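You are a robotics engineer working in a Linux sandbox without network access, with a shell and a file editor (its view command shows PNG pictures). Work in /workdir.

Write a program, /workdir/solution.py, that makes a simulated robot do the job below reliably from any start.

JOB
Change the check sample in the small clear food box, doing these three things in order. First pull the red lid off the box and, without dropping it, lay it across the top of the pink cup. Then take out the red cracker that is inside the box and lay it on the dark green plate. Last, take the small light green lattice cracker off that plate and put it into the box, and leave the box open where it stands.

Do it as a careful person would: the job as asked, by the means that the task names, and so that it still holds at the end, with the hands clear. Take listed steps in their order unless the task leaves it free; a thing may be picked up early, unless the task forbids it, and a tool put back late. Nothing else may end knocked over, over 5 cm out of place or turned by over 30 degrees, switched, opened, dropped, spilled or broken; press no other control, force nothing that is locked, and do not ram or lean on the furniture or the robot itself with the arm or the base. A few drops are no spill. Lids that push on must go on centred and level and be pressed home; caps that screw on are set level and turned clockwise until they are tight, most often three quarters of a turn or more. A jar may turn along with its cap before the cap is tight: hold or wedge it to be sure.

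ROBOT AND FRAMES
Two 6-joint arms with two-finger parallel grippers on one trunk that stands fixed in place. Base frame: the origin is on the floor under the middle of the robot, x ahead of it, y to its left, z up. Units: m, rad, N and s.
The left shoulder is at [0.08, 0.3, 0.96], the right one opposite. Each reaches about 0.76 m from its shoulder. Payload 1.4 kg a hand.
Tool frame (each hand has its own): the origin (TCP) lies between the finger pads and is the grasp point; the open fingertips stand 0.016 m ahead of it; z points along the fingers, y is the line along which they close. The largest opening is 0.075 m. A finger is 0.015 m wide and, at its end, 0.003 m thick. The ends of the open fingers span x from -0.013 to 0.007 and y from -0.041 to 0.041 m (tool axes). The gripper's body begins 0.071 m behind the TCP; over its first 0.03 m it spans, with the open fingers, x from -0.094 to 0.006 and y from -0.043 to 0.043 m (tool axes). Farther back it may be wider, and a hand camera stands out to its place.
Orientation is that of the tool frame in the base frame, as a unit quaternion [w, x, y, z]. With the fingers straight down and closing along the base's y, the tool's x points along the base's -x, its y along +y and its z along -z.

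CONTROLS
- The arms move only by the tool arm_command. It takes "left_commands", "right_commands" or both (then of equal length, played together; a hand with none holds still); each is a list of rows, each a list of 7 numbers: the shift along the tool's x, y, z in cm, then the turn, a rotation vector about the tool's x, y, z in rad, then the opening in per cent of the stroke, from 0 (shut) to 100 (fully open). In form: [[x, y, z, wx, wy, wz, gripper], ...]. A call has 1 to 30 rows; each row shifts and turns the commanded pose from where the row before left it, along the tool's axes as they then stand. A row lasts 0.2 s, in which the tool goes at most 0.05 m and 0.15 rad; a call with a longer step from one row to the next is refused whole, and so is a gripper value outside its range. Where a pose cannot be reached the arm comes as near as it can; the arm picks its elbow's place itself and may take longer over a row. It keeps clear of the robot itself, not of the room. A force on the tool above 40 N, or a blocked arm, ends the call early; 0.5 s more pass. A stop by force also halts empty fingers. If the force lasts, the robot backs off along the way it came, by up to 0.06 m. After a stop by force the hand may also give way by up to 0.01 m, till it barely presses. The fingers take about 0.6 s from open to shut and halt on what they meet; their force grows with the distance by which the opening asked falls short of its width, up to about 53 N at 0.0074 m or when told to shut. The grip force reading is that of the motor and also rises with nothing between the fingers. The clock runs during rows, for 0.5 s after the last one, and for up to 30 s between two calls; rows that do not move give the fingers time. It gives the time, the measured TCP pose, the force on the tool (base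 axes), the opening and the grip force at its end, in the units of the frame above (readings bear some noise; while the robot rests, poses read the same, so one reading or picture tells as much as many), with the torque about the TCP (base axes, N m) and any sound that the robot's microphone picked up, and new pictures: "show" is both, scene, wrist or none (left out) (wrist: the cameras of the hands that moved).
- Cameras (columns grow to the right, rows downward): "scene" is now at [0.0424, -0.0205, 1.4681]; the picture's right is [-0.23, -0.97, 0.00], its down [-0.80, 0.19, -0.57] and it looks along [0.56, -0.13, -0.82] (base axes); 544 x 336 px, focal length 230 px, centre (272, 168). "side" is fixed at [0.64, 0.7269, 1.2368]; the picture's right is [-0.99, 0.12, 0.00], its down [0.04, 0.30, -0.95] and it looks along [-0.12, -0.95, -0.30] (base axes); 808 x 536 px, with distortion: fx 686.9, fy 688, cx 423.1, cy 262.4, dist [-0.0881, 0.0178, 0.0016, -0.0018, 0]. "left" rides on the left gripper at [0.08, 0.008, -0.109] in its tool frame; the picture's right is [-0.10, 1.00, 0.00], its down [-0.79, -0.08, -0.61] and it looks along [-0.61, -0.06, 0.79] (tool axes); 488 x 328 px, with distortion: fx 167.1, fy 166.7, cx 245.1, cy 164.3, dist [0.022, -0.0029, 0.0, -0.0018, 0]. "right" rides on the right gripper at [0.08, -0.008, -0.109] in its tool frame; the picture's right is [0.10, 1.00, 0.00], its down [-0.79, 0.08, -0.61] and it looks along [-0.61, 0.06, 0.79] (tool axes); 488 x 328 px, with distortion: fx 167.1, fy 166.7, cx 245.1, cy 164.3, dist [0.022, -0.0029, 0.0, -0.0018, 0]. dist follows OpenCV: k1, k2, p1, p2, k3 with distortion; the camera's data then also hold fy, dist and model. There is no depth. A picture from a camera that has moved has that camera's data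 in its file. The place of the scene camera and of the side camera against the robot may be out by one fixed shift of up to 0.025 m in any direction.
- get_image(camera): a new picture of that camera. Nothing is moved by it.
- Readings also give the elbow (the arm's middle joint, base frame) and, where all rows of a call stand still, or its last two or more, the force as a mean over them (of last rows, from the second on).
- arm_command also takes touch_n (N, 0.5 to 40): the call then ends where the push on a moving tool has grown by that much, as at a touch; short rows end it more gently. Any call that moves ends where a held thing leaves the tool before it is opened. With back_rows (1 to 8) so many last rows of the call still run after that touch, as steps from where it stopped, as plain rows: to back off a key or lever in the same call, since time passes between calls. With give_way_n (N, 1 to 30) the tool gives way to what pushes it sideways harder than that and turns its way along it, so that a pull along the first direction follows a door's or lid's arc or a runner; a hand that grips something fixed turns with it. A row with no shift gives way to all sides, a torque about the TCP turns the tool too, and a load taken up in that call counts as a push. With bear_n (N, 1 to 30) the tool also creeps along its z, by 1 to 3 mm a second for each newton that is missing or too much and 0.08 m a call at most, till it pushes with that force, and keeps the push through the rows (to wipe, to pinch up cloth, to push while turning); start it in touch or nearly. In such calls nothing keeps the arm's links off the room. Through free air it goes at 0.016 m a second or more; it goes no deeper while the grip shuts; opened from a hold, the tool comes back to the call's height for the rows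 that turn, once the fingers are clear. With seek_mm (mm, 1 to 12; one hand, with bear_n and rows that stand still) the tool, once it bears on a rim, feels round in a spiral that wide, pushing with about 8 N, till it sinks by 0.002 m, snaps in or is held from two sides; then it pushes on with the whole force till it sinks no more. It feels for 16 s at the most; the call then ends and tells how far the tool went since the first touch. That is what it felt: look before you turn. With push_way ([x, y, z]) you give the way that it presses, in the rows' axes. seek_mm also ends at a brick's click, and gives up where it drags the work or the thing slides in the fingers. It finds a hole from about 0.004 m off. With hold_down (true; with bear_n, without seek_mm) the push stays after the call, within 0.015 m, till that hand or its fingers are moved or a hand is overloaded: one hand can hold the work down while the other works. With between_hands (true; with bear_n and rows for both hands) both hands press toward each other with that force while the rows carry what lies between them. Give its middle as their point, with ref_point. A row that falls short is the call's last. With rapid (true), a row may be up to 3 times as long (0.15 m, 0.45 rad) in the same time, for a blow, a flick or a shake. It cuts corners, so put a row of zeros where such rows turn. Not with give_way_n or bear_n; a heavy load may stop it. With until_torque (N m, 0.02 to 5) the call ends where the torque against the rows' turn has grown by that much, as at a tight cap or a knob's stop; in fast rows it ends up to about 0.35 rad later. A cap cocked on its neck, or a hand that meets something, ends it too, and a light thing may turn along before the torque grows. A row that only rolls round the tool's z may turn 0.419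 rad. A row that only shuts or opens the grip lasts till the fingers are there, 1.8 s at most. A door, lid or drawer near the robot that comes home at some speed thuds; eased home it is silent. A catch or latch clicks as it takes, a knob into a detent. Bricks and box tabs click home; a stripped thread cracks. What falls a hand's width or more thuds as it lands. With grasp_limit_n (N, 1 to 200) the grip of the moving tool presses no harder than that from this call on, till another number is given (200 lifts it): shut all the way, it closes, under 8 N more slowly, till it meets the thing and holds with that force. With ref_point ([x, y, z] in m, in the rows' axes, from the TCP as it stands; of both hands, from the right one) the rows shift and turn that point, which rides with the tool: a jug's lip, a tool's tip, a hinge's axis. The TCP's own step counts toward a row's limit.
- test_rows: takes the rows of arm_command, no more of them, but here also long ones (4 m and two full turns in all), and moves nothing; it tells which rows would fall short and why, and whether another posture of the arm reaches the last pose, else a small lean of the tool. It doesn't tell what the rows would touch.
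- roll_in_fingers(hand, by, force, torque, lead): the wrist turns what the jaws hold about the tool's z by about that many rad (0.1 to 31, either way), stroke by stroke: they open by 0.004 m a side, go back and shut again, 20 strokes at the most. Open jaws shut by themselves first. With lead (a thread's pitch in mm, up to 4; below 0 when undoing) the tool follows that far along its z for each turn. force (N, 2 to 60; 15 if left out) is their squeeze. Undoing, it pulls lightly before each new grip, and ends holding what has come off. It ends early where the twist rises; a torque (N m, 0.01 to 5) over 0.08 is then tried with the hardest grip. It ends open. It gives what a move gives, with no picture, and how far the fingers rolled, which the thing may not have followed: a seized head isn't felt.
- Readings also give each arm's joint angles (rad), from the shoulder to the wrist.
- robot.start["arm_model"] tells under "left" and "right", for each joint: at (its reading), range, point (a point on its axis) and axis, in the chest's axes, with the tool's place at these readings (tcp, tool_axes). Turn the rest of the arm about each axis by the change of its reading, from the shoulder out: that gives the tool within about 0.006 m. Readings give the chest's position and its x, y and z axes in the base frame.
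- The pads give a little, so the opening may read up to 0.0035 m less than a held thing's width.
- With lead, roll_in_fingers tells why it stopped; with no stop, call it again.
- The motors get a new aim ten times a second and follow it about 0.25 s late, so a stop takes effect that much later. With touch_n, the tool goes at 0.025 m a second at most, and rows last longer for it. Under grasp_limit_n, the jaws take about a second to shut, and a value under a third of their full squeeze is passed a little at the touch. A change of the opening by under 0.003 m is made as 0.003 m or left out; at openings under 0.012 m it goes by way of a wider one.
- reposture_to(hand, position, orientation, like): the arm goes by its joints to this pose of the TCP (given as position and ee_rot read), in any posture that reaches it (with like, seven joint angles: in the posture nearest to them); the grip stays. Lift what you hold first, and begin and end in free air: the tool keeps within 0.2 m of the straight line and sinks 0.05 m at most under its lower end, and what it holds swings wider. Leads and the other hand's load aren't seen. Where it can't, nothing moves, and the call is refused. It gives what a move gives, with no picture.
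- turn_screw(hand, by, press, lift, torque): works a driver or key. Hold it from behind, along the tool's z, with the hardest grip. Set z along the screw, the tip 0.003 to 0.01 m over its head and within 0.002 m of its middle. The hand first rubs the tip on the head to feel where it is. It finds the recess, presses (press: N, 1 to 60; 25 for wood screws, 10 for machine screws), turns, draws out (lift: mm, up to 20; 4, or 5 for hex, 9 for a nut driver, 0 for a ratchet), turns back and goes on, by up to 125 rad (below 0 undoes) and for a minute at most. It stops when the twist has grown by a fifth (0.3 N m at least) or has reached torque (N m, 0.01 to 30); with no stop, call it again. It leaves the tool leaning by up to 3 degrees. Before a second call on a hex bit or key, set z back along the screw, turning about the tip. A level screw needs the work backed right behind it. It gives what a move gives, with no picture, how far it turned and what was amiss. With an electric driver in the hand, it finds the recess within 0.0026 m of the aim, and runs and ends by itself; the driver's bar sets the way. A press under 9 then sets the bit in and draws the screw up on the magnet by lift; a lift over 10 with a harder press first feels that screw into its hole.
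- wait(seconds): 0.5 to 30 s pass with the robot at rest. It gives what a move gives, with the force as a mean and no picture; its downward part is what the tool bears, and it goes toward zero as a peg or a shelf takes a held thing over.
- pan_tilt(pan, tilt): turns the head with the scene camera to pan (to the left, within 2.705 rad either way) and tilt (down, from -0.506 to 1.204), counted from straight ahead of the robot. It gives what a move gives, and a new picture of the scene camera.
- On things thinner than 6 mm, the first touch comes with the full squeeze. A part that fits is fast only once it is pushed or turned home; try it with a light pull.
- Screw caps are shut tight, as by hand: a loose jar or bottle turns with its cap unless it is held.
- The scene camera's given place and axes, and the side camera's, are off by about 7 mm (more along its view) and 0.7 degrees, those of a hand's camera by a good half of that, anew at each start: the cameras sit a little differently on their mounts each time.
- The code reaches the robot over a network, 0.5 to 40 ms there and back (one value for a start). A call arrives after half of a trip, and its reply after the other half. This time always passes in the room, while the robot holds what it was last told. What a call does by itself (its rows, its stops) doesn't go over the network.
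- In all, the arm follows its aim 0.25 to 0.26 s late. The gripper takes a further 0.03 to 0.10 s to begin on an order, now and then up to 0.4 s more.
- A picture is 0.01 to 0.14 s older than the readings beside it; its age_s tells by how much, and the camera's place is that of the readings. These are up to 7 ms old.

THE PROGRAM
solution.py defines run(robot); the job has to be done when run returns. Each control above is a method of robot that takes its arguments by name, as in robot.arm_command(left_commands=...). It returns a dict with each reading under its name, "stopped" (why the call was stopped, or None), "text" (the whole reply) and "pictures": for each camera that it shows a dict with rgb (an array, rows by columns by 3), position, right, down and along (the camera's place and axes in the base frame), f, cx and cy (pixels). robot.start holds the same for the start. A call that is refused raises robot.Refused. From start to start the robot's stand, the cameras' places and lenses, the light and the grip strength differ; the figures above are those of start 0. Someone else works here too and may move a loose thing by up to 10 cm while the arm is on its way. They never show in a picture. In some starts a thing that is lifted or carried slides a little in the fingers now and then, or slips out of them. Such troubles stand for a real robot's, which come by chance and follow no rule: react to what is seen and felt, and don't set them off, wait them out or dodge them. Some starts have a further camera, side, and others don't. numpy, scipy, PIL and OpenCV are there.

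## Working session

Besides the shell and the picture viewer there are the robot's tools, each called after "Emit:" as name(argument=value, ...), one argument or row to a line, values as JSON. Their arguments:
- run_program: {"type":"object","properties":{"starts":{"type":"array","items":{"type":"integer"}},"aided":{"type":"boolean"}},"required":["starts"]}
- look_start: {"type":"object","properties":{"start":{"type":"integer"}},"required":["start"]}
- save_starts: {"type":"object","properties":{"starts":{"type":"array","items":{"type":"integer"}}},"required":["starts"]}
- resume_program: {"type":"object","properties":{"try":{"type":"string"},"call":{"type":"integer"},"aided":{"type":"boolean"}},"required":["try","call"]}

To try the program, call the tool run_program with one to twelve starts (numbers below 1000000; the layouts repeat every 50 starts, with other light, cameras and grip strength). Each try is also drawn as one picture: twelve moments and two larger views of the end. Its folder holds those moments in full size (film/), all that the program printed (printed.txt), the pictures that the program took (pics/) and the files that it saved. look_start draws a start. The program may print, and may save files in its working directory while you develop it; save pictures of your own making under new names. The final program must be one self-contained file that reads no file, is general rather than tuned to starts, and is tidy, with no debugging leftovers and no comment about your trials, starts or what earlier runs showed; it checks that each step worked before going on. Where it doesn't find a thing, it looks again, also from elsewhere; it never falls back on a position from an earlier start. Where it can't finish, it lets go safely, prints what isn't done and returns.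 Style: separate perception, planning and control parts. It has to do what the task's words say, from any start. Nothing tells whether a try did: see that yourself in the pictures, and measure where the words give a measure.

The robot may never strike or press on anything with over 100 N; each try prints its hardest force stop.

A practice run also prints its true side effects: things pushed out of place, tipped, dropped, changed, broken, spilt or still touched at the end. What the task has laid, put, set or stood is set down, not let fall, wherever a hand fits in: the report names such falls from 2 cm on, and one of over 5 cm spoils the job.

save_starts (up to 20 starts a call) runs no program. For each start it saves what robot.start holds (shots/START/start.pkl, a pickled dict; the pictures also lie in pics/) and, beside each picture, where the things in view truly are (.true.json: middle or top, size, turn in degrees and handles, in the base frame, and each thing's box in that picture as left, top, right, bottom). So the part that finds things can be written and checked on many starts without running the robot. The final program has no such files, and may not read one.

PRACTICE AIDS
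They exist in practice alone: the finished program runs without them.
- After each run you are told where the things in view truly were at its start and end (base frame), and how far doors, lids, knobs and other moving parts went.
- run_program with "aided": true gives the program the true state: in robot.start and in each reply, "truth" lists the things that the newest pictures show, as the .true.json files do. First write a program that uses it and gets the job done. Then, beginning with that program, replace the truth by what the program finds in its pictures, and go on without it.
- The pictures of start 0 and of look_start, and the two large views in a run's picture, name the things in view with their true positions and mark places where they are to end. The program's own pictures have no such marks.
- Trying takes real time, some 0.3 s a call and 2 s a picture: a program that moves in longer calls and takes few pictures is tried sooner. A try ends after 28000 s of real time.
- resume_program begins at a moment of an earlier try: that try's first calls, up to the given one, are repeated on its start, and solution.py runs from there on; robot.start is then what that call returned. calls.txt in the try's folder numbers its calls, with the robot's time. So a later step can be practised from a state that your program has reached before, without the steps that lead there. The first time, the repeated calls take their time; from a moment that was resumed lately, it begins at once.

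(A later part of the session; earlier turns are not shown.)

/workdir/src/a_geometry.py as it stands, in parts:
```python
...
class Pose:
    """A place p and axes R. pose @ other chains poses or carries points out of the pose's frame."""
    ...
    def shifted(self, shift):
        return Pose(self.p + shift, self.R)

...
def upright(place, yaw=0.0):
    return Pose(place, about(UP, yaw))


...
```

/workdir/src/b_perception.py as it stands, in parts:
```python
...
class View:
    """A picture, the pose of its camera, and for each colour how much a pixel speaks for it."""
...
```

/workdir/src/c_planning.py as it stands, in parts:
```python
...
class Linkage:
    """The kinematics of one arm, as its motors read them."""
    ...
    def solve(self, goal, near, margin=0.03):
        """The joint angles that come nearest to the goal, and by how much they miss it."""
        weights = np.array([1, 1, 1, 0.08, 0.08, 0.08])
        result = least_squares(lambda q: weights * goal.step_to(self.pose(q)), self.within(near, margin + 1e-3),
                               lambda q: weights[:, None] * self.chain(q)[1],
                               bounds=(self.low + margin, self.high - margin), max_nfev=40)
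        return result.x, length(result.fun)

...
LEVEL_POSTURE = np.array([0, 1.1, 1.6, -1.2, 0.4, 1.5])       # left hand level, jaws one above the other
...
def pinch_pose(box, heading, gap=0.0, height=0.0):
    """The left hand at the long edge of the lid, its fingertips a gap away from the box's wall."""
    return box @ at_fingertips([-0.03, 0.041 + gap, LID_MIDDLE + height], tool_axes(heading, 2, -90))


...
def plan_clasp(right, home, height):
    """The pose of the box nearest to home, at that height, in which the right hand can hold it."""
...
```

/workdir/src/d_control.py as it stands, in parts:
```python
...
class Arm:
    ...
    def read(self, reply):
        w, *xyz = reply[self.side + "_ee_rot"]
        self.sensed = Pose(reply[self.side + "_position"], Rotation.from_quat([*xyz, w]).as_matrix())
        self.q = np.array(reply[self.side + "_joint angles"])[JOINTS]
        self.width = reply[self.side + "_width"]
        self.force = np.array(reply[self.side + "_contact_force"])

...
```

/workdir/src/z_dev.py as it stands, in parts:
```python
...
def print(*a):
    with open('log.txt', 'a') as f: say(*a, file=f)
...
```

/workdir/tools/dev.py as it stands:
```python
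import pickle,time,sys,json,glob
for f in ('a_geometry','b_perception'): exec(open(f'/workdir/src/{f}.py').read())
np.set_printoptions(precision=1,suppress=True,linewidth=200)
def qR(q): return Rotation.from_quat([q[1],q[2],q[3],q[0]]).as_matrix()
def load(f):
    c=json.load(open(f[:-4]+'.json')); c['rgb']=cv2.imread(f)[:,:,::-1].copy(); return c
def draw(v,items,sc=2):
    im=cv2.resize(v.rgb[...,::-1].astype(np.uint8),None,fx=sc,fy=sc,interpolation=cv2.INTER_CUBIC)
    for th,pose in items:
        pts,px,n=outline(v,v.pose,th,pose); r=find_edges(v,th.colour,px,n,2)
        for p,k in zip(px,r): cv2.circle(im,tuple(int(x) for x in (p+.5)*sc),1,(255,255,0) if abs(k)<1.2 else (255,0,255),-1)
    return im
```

View /workdir/view/a.png

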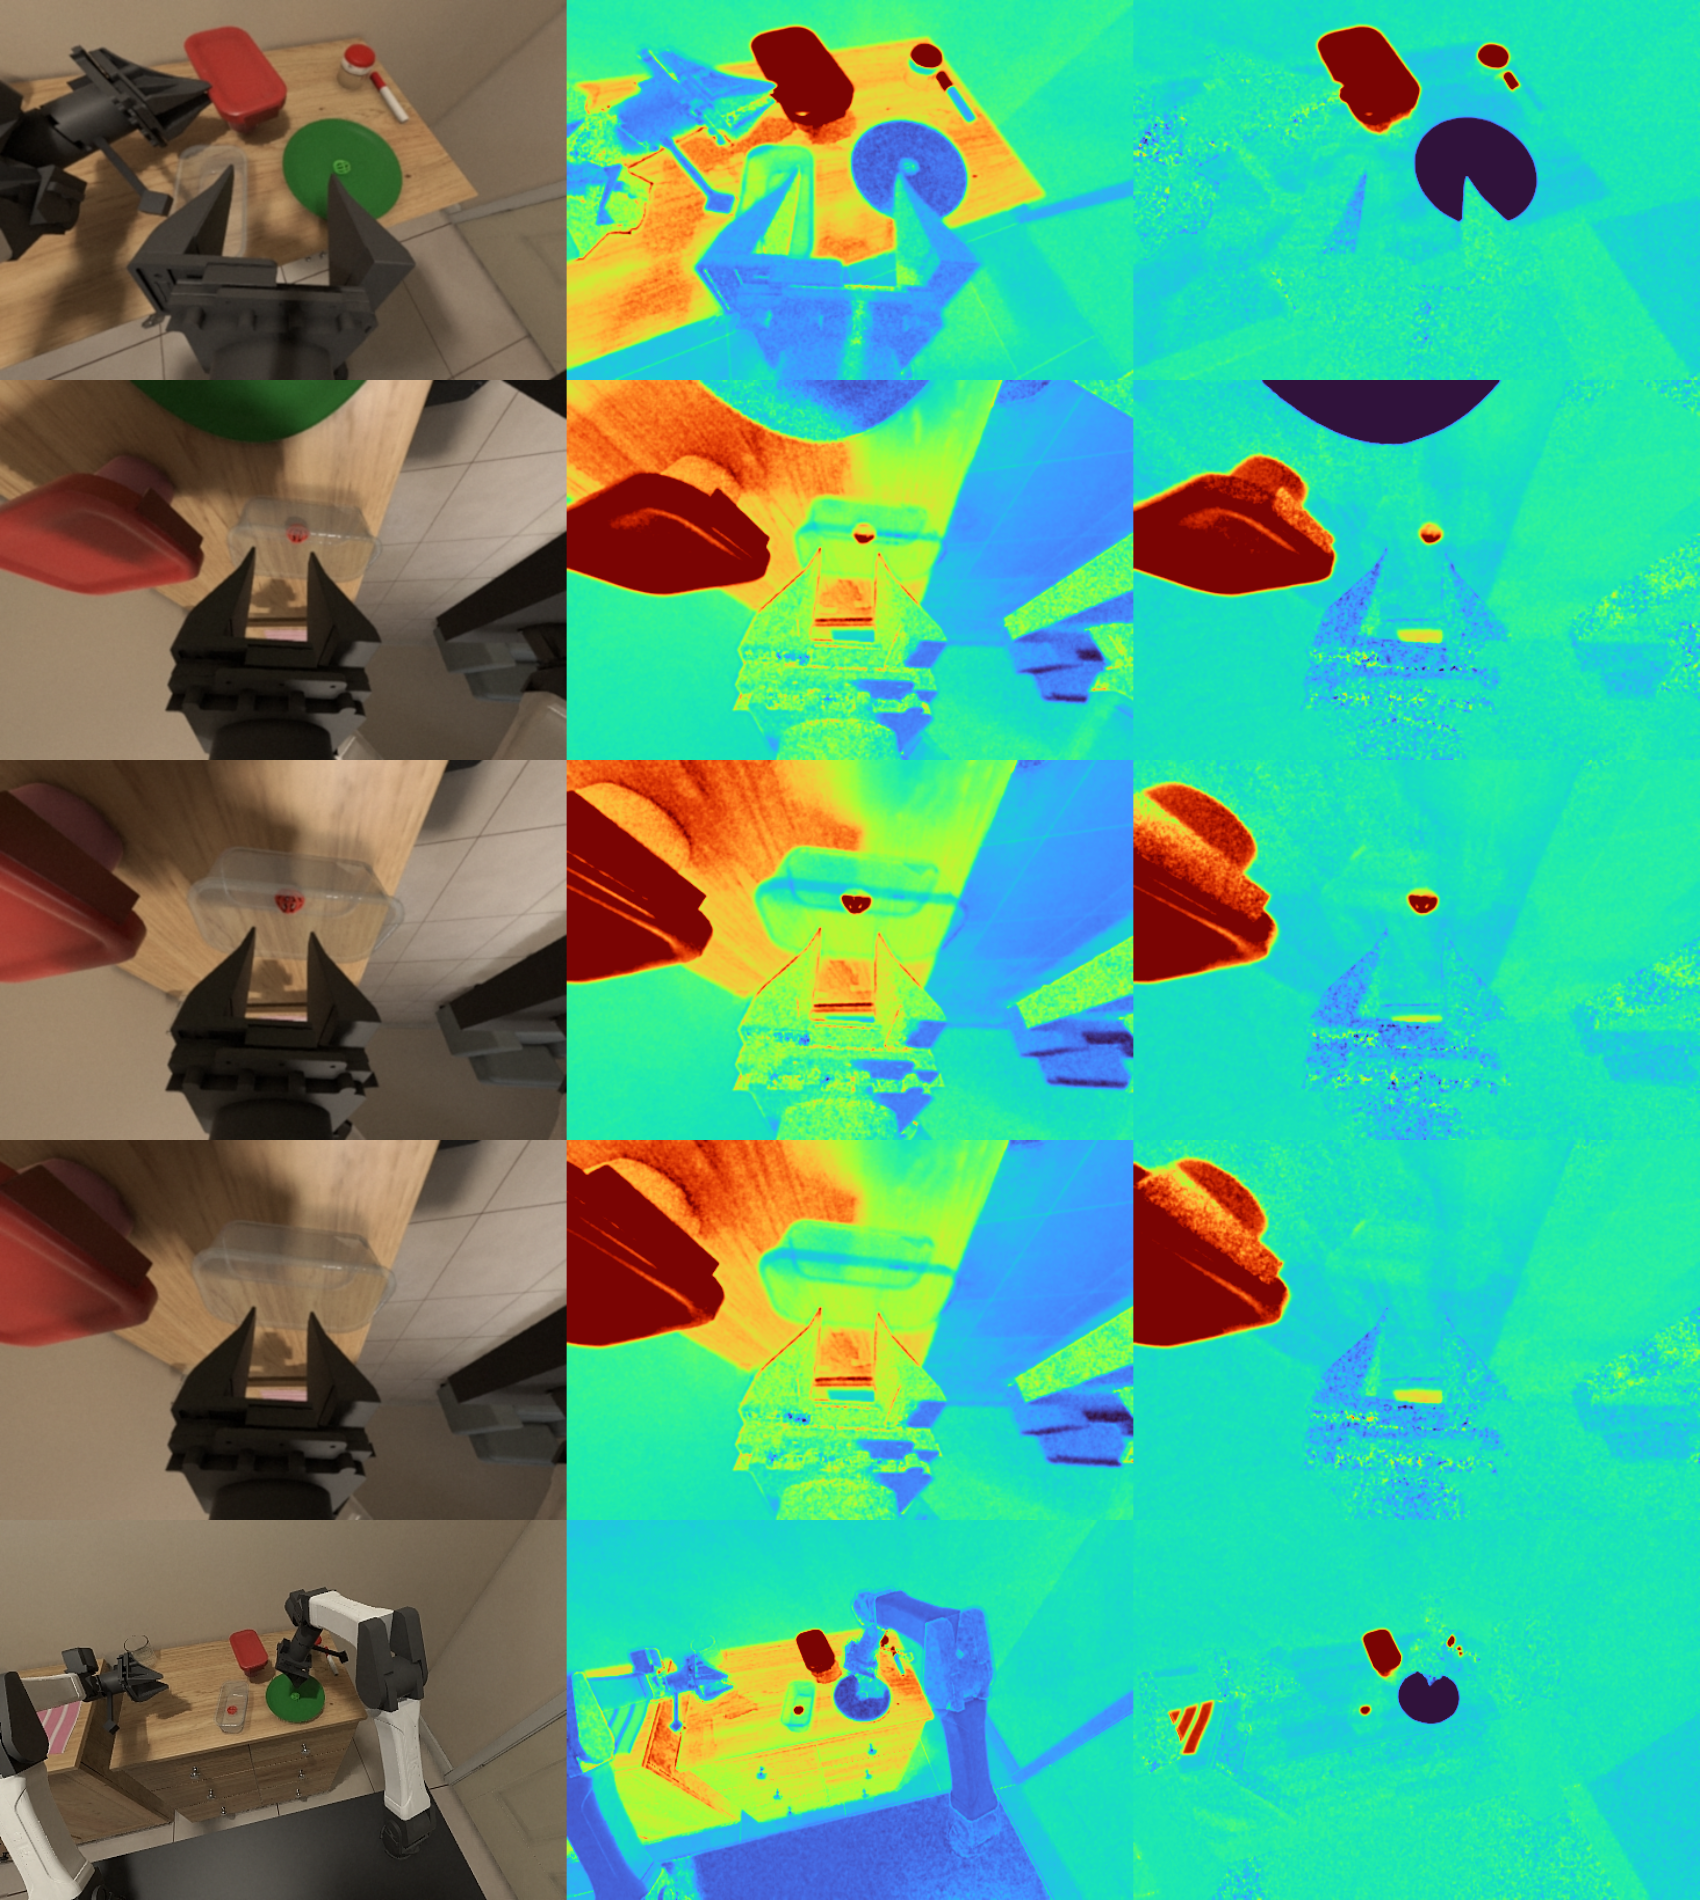

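```bash
cd /workdir && cat > tools/plan.py <<'E'
import pickle,glob,time
for f in sorted(glob.glob('/workdir/src/[a-d]_*.py')): exec(open(f).read())
np.set_printoptions(precision=2,suppress=True,linewidth=200)
st=pickle.load(open('/workdir/shots/0/start.pkl','rb'))
ch=Pose(st["chest position"], np.transpose(st["chest axes"]))
L=Linkage(st['arm_model']['left'],ch); R=Linkage(st['arm_model']['right'],ch)
LAY=[(0.5,0.03),(0.45,0.13),(0.5,0.08),(0.4,0.08),(0.45,0.03),(0.45,0.08)]
E
cat > /tmp/p2.py <<'E'
exec(open('/workdir/tools/plan.py').read())
for c in LAY:
    home=upright([*c,0.8]); 
    for name,box in (('home',home),('hand',plan_clasp(R,upright([max(c[0],0.425),c[1],0.8]),0.032)),('down',plan_clasp(R,upright([max(c[0],0.41),c[1],0.8]),0).shifted([0,0.014,0.019]))):
        out=[]
        for h in (-86,-78,-70,-62,-54):
            q,m=L.solve(pinch_pose(box,h),LEVEL_POSTURE,0); out.append(f"{h}: q3 {q[2]:.2f} q4 {q[3]:.2f} q5 {q[4]:.2f} q6 {q[5]:.2f} m{m*1e3:.0f}")
        print(c,name,round(box.yaw),' | '.join(out))
E
python3 /tmp/p2.py; grep -n "handover\|settle l\|roll" runs/045_start4/log.txt | cut -c1-220
```

```text
(0.5, 0.03) home 0 -86: q3 1.81 q4 -1.06 q5 0.17 q6 1.37 m0 | -78: q3 1.94 q4 -1.25 q5 0.31 q6 1.46 m0 | -70: q3 2.06 q4 -1.38 q5 0.45 q6 1.50 m0 | -62: q3 2.18 q4 -1.49 q5 0.61 q6 1.52 m0 | -54: q3 2.29 q4 -1.54 q5 0.77 q6 1.51 m2
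(0.5, 0.03) hand -18 -86: q3 0.60 q4 1.54 q5 0.08 q6 -0.37 m10 | -78: q3 0.75 q4 1.42 q5 0.04 q6 -0.34 m0 | -70: q3 1.72 q4 -0.81 q5 0.12 q6 1.28 m0 | -62: q3 1.87 q4 -1.09 q5 0.25 q6 1.43 m0 | -54: q3 2.00 q4 -1.23 q5 0.39 q6 1.49 m0
(0.5, 0.03) down -16 -86: q3 0.66 q4 1.54 q5 0.09 q6 -0.43 m9 | -78: q3 0.96 q4 1.18 q5 0.04 q6 -0.22 m0 | -70: q3 1.76 q4 -0.88 q5 0.12 q6 1.29 m0 | -62: q3 1.91 q4 -1.15 q5 0.26 q6 1.44 m0 | -54: q3 2.04 q4 -1.29 q5 0.40 q6 1.49 m0
(0.45, 0.13) home 0 -86: q3 1.35 q4 1.54 q5 0.08 q6 -0.88 m2 | -78: q3 2.14 q4 -0.79 q5 0.06 q6 0.96 m0 | -70: q3 2.28 q4 -1.40 q5 0.18 q6 1.38 m0 | -62: q3 2.39 q4 -1.54 q5 0.32 q6 1.42 m1 | -54: q3 2.50 q4 -1.54 q5 0.45 q6 1.39 m5
(0.45, 0.13) hand -8 -86: q3 1.29 q4 1.54 q5 0.16 q6 -0.74 m10 | -78: q3 1.36 q4 1.54 q5 0.08 q6 -0.80 m2 | -70: q3 2.11 q4 -0.57 q5 0.06 q6 0.89 m0 | -62: q3 2.29 q4 -1.28 q5 0.17 q6 1.37 m0 | -54: q3 2.40 q4 -1.47 q5 0.31 q6 1.46 m0
(0.45, 0.13) down -6 -86: q3 1.31 q4 1.54 q5 0.17 q6 -0.78 m10 | -78: q3 1.38 q4 1.54 q5 0.09 q6 -0.84 m2 | -70: q3 2.13 q4 -0.57 q5 0.05 q6 0.84 m0 | -62: q3 2.30 q4 -1.33 q5 0.17 q6 1.37 m0 | -54: q3 2.41 q4 -1.53 q5 0.31 q6 1.46 m0
(0.5, 0.08) home 0 -86: q3 1.79 q4 -0.63 q5 0.07 q6 1.01 m0 | -78: q3 1.95 q4 -1.18 q5 0.19 q6 1.39 m0 | -70: q3 2.08 q4 -1.36 q5 0.33 q6 1.47 m0 | -62: q3 2.19 q4 -1.48 q5 0.47 q6 1.50 m0 | -54: q3 2.31 q4 -1.54 q5 0.63 q6 1.49 m2
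(0.5, 0.08) hand -14 -86: q3 0.82 q4 1.54 q5 0.11 q6 -0.48 m12 | -78: q3 0.87 q4 1.54 q5 0.06 q6 -0.52 m2 | -70: q3 1.80 q4 -0.69 q5 0.08 q6 1.13 m0 | -62: q3 1.96 q4 -1.11 q5 0.21 q6 1.41 m0 | -54: q3 2.09 q4 -1.27 q5 0.35 q6 1.47 m0
(0.5, 0.08) down -12 -86: q3 1.72 q4 -1.54 q5 0.03 q6 1.83 m18 | -78: q3 0.91 q4 1.54 q5 0.06 q6 -0.57 m2 | -70: q3 1.84 q4 -0.76 q5 0.08 q6 1.15 m0 | -62: q3 1.99 q4 -1.16 q5 0.21 q6 1.41 m0 | -54: q3 2.11 q4 -1.33 q5 0.35 q6 1.48 m0
(0.4, 0.08) home 0 -86: q3 2.27 q4 -0.89 q5 0.06 q6 0.98 m0 | -78: q3 2.40 q4 -1.51 q5 0.18 q6 1.38 m0 | -70: q3 2.51 q4 -1.54 q5 0.31 q6 1.36 m3 | -62: q3 2.61 q4 -1.54 q5 0.45 q6 1.33 m7 | -54: q3 2.71 q4 -1.54 q5 0.59 q6 1.32 m11
(0.4, 0.08) hand -6 -86: q3 1.41 q4 1.54 q5 0.06 q6 -0.83 m0 | -78: q3 2.21 q4 -0.94 q5 0.08 q6 1.14 m0 | -70: q3 2.34 q4 -1.36 q5 0.21 q6 1.41 m0 | -62: q3 2.45 q4 -1.53 q5 0.35 q6 1.47 m0 | -54: q3 2.56 q4 -1.54 q5 0.49 q6 1.44 m3
(0.4, 0.08) down -4 -86: q3 1.52 q4 1.54 q5 0.06 q6 -0.94 m0 | -78: q3 2.30 q4 -1.00 q5 0.08 q6 1.10 m0 | -70: q3 2.43 q4 -1.47 q5 0.20 q6 1.40 m0 | -62: q3 2.53 q4 -1.54 q5 0.34 q6 1.40 m2 | -54: q3 2.64 q4 -1.54 q5 0.48 q6 1.37 m5
(0.45, 0.03) home 0 -86: q3 2.06 q4 -1.24 q5 0.18 q6 1.38 m0 | -78: q3 2.18 q4 -1.43 q5 0.32 q6 1.46 m0 | -70: q3 2.29 q4 -1.54 q5 0.47 q6 1.49 m1 | -62: q3 2.40 q4 -1.54 q5 0.61 q6 1.45 m4 | -54: q3 2.50 q4 -1.54 q5 0.77 q6 1.44 m8
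(0.45, 0.03) hand -12 -86: q3 1.08 q4 1.54 q5 0.04 q6 -0.64 m0 | -78: q3 1.97 q4 -0.90 q5 0.10 q6 1.23 m0 | -70: q3 2.11 q4 -1.22 q5 0.23 q6 1.42 m0 | -62: q3 2.23 q4 -1.37 q5 0.37 q6 1.48 m0 | -54: q3 2.35 q4 -1.49 q5 0.53 q6 1.51 m0
(0.45, 0.03) down -10 -86: q3 1.16 q4 1.46 q5 0.04 q6 -0.64 m0 | -78: q3 2.01 q4 -0.97 q5 0.11 q6 1.23 m0 | -70: q3 2.14 q4 -1.29 q5 0.23 q6 1.42 m0 | -62: q3 2.26 q4 -1.44 q5 0.38 q6 1.48 m0 | -54: q3 2.37 q4 -1.54 q5 0.53 q6 1.50 m1
(0.45, 0.08) home 0 -86: q3 2.04 q4 -0.77 q5 0.06 q6 1.00 m0 | -78: q3 2.19 q4 -1.34 q5 0.19 q6 1.38 m0 | -70: q3 2.30 q4 -1.53 q5 0.32 q6 1.47 m0 | -62: q3 2.41 q4 -1.54 q5 0.46 q6 1.43 m3 | -54: q3 2.51 q4 -1.54 q5 0.61 q6 1.41 m7
(0.45, 0.08) hand -10 -86: q3 1.21 q4 1.54 q5 0.10 q6 -0.70 m5 | -78: q3 1.80 q4 0.22 q5 0.04 q6 0.33 m0 | -70: q3 2.15 q4 -1.13 q5 0.14 q6 1.33 m0 | -62: q3 2.28 q4 -1.36 q5 0.28 q6 1.45 m0 | -54: q3 2.39 q4 -1.50 q5 0.42 q6 1.49 m0
(0.45, 0.08) down -8 -86: q3 1.24 q4 1.54 q5 0.10 q6 -0.75 m5 | -78: q3 1.82 q4 0.22 q5 0.04 q6 0.28 m0 | -70: q3 2.18 q4 -1.19 q5 0.14 q6 1.32 m0 | -62: q3 2.30 q4 -1.42 q5 0.27 q6 1.45 m0 | -54: q3 2.41 q4 -1.54 q5 0.42 q6 1.47 m1
6:[9] settle l n1 miss [-0.8  0.4  2.7] [-0.1 -0.6 -0. ] q [-0.01, 0.89, 2.2, -1.44, 0.18, 1.48]
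12:[13] settle l n1 miss [0.6 1.  0.2] [ 0.1  0.2 -0. ] q [0.06, 0.94, 2.22, -1.5, 0.25, 1.49]
18:[17] settle l n1 miss [-0.3 -1.1  0.7] [ 0.1 -0.3 -0.2] q [0.09, 0.95, 2.22, -1.52, 0.27, 1.51]
19:[18] settle l n1 miss [ 0.5  0.7 -0.4] [ 0.1 -0.2 -0.2] q [0.12, 0.95, 2.21, -1.52, 0.3, 1.51]
22:[23] settle l n2 miss [ 1.1 -0.8  0.4] [1.2 0.1 1.8] q [0.1, 0.81, 1.96, -0.63, 0.07, 1.01]
44:roll 12.5 slide [-29.4  64.7  62.6] kin [-20.8  72.3  63.7] food box*[461  30 857] y-10 t16 red*[458  17 834] y-100 t16
56:[78] settle l n2 miss [ 0.  -0.5 -1.2] [-0.3  0.4  0.1] q [0.23, 1.14, 1.31, -0.89, 0.37, 1.62]
58:[81] settle l n2 miss [-0.2  0.1 -1.5] [-0.1  0.1  0.2] q [0.22, 1.19, 1.32, -1.03, 0.38, 1.68]
60:[88] settle l n6 miss [-0.8 -0.5 -0.3] [-0.  -0.3 -0.1] q [0.23, 1.15, 1.45, -1.12, 0.39, 1.68]
```

```bash
cd /workdir && cp -r src exp/src_v1 && cat > /tmp/c2.py <<'E'
exec(open('/workdir/tools/dev.py').read())
rows=[]
for n,(x,y) in (('140_right',(256,133)),('150_right',(250,121)),('160_right',(248,141)),('170_right',(247,159)),('175_right',(243,160)),('184_right',(247,125)),('136_right',(247,104)),('137_scene',(222,167)),('137_scene',(284,157))):
    v=View(load(f'/workdir/runs/048_start0/pics/{n}.png'))
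    s=v.smooth; sl=np.s_[y-30:y+30,x-30:x+30]
    gb=s[...,1]-s[...,2]; bg=cv2.medianBlur(np.clip(gb*2,0,255).astype(np.uint8),51)/2+2
    cm=lambda a,lo,hi: cv2.applyColorMap(np.clip((a[sl]-lo)*255/(hi-lo),0,255).astype(np.uint8),cv2.COLORMAP_TURBO)
    r=np.vstack([v.rgb[sl][...,::-1].astype(np.uint8),cm(v.tint,-0.1,0.5),cm(gb/bg,0.5,1.7)]); rows.append(cv2.resize(r,(200,600),interpolation=cv2.INTER_NEAREST))
cv2.imwrite('view/a.png',np.hstack(rows))
E
python3 /tmp/c2.py
```

```text
(no output)
```

View /workdir/view/a.png

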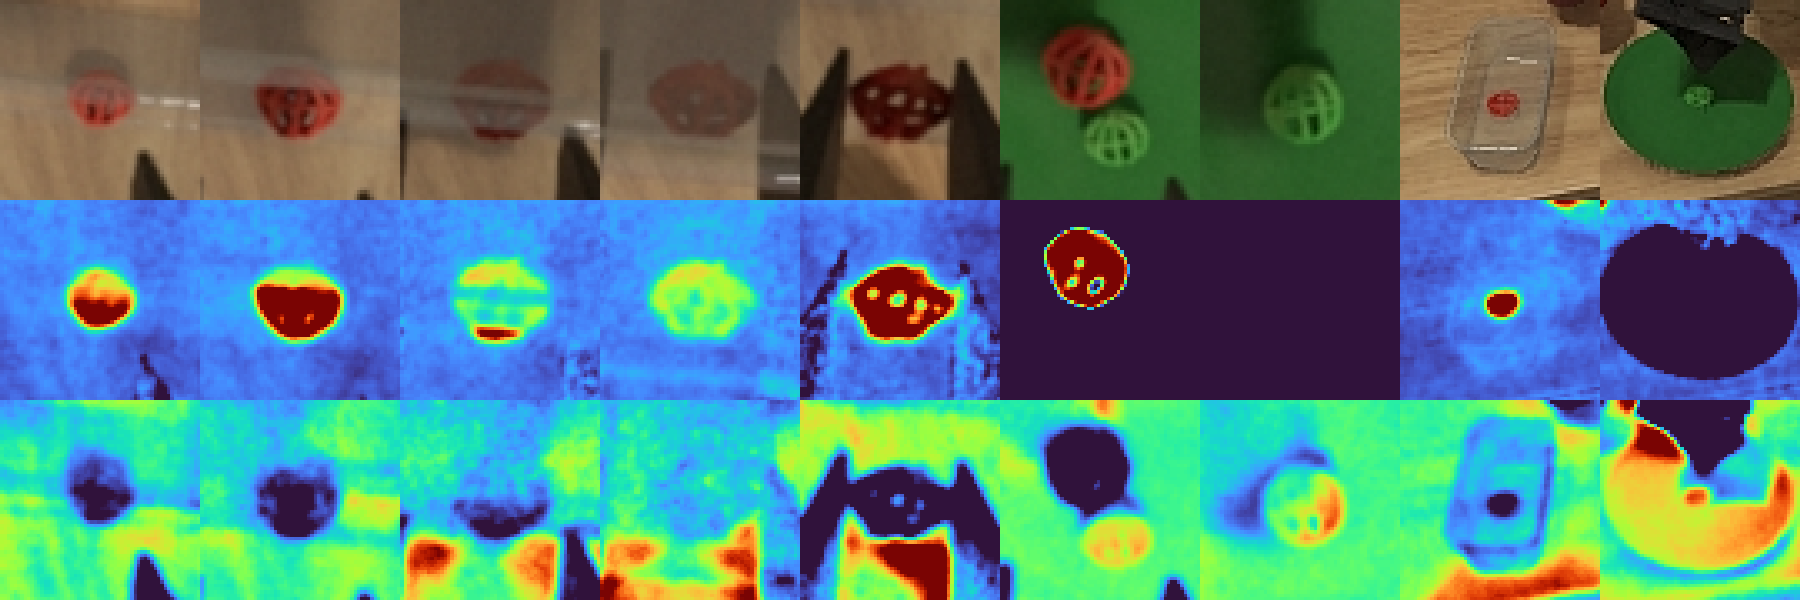

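```bash
cd /workdir && cat > /tmp/c2.py <<'E'
exec(open('/workdir/tools/dev.py').read())
rows=[]
import os
items=[('runs/048_start0/pics/'+n,c) for n,c in (('184_right',(247,125)),('136_right',(247,104)),('129_right',(228,77)),('119_right',(294,143)),('137_scene',(284,157)))]
for s in (3,17,29,44):
    for cam in ('right',) if s!=44 else ('scene',):
        f=f'shots/{s}/pics/000_{cam}'
        t=[x for x in json.load(open(f+'.true.json')) if x['name']=='cracker'] if os.path.exists(f+'.true.json') else []
        t=json.load(open(f+'.true.json')); t=t if isinstance(t,list) else t['things']
        b=[x for x in t if 'plate' in x['name']][0]; k=[k for k in b if 'box' in k][0]; b=b[k]
        items.append((f,(int((b[0]+b[2])/2),max(40,int((b[1]+b[3])/2)))))
for n,(x,y) in items:
    v=View(load(f'/workdir/{n}.png'))
    s=v.smooth; sl=np.s_[y-40:y+40,x-40:x+40]
    K=cv2.getStructuringElement(cv2.MORPH_ELLIPSE,(11,11))
    th=lambda a: (a+10)/(cv2.morphologyEx(a,cv2.MORPH_OPEN,K)+10)*(v.tint<-0.3)
    cm=lambda a,lo,hi: cv2.applyColorMap(np.clip((a[sl]-lo)*255/(hi-lo),0,255).astype(np.uint8),cv2.COLORMAP_TURBO)
    r=np.vstack([v.rgb[sl][...,::-1].astype(np.uint8),cm(th(s[...,1].copy()),1,1.4),cm(th(s[...,1]-s[...,2]),1,1.4),cm(th(s[...,1]+s[...,0]-1.2*s[...,2]),1,1.4)]); rows.append(cv2.resize(r,(200,800),interpolation=cv2.INTER_NEAREST))
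cv2.imwrite('view/a.png',np.hstack(rows))
E
python3 /tmp/c2.py
```

```text
Traceback (most recent call last):
  File "/tmp/c2.py", line 8, in <module>
    t=[x for x in json.load(open(f+'.true.json')) if x['name']=='cracker'] if os.path.exists(f+'.true.json') else []
                                                     ~^^^^^^^^
TypeError: string indices must be integers, not 'str'
```

View /workdir/view/a.png

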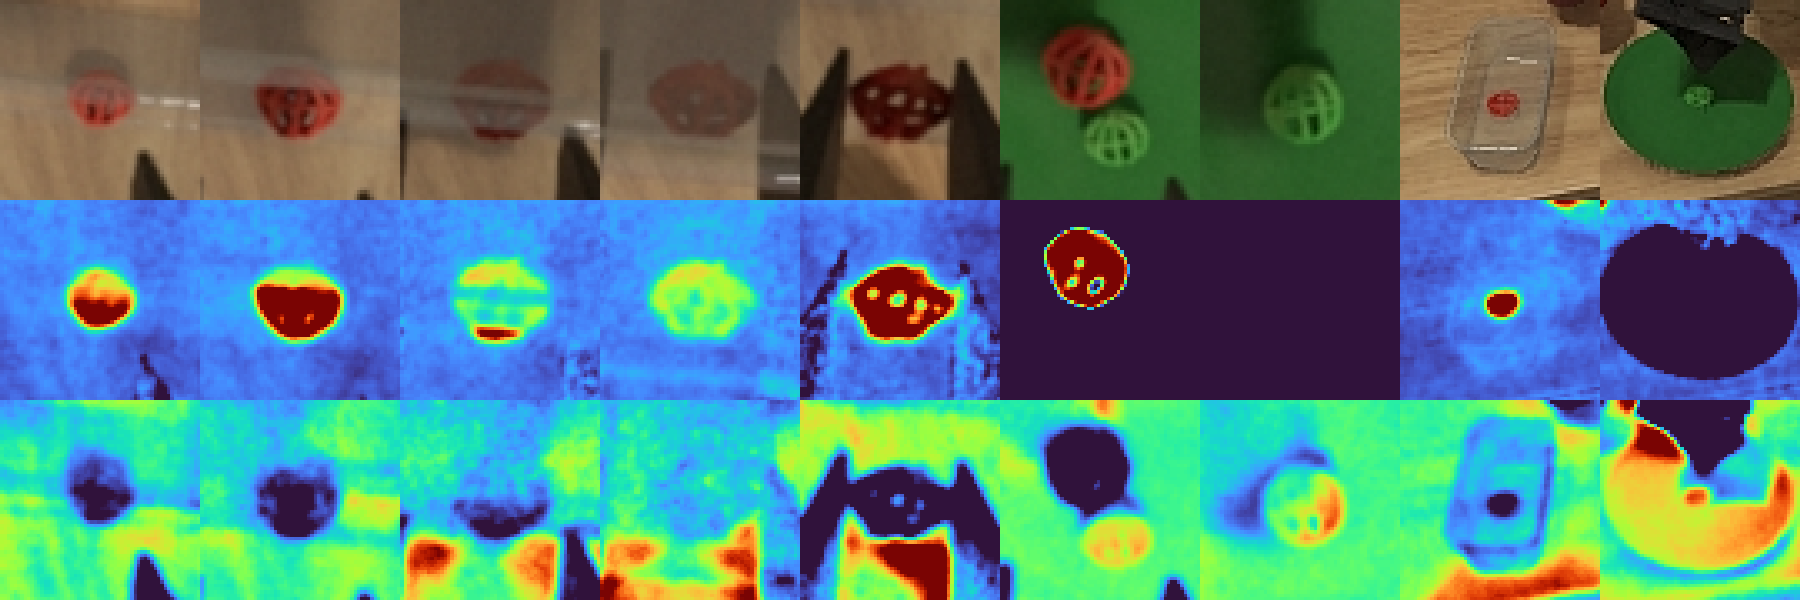

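```bash
cd /workdir && sed -i "/x\['name'\]=='cracker'/d" /tmp/c2.py && head -c 700 shots/3/pics/000_right.true.json; python3 /tmp/c2.py
```

```text
{"time_s": 0.0, "things": [{"name": "food box", "centre": [0.4, 0.08, 0.83], "size": [0.162, 0.09, 0.061], "yaw": 0.0, "tilt": 0, "foot_top_z": [0.8, 0.861], "box": [475, 165, 493, 199]}, {"name": "cracker", "centre": [0.4, 0.08, 0.812], "size": [0.031, 0.031, 0.016], "yaw": -90.0, "tilt": 0, "foot_top_z": [0.804, 0.82]}, {"name": "side plate", "centre": [0.41, -0.13, 0.81], "size": [0.2, 0.197, 0.02], "yaw": -90.0, "tilt": 0, "foot_top_z": [0.8, 0.82], "box": [300, 39, 494, 203]}, {"name": "cracker", "centre": [0.41, -0.13, 0.814], "size": [0.028, 0.028, 0.016], "yaw": -90.0, "tilt": 0, "foot_top_z": [0.806, 0.823], "box": [370, 135, 399, 154]}, {"name": "marker pen", "centre": [0.53, -0.30
```

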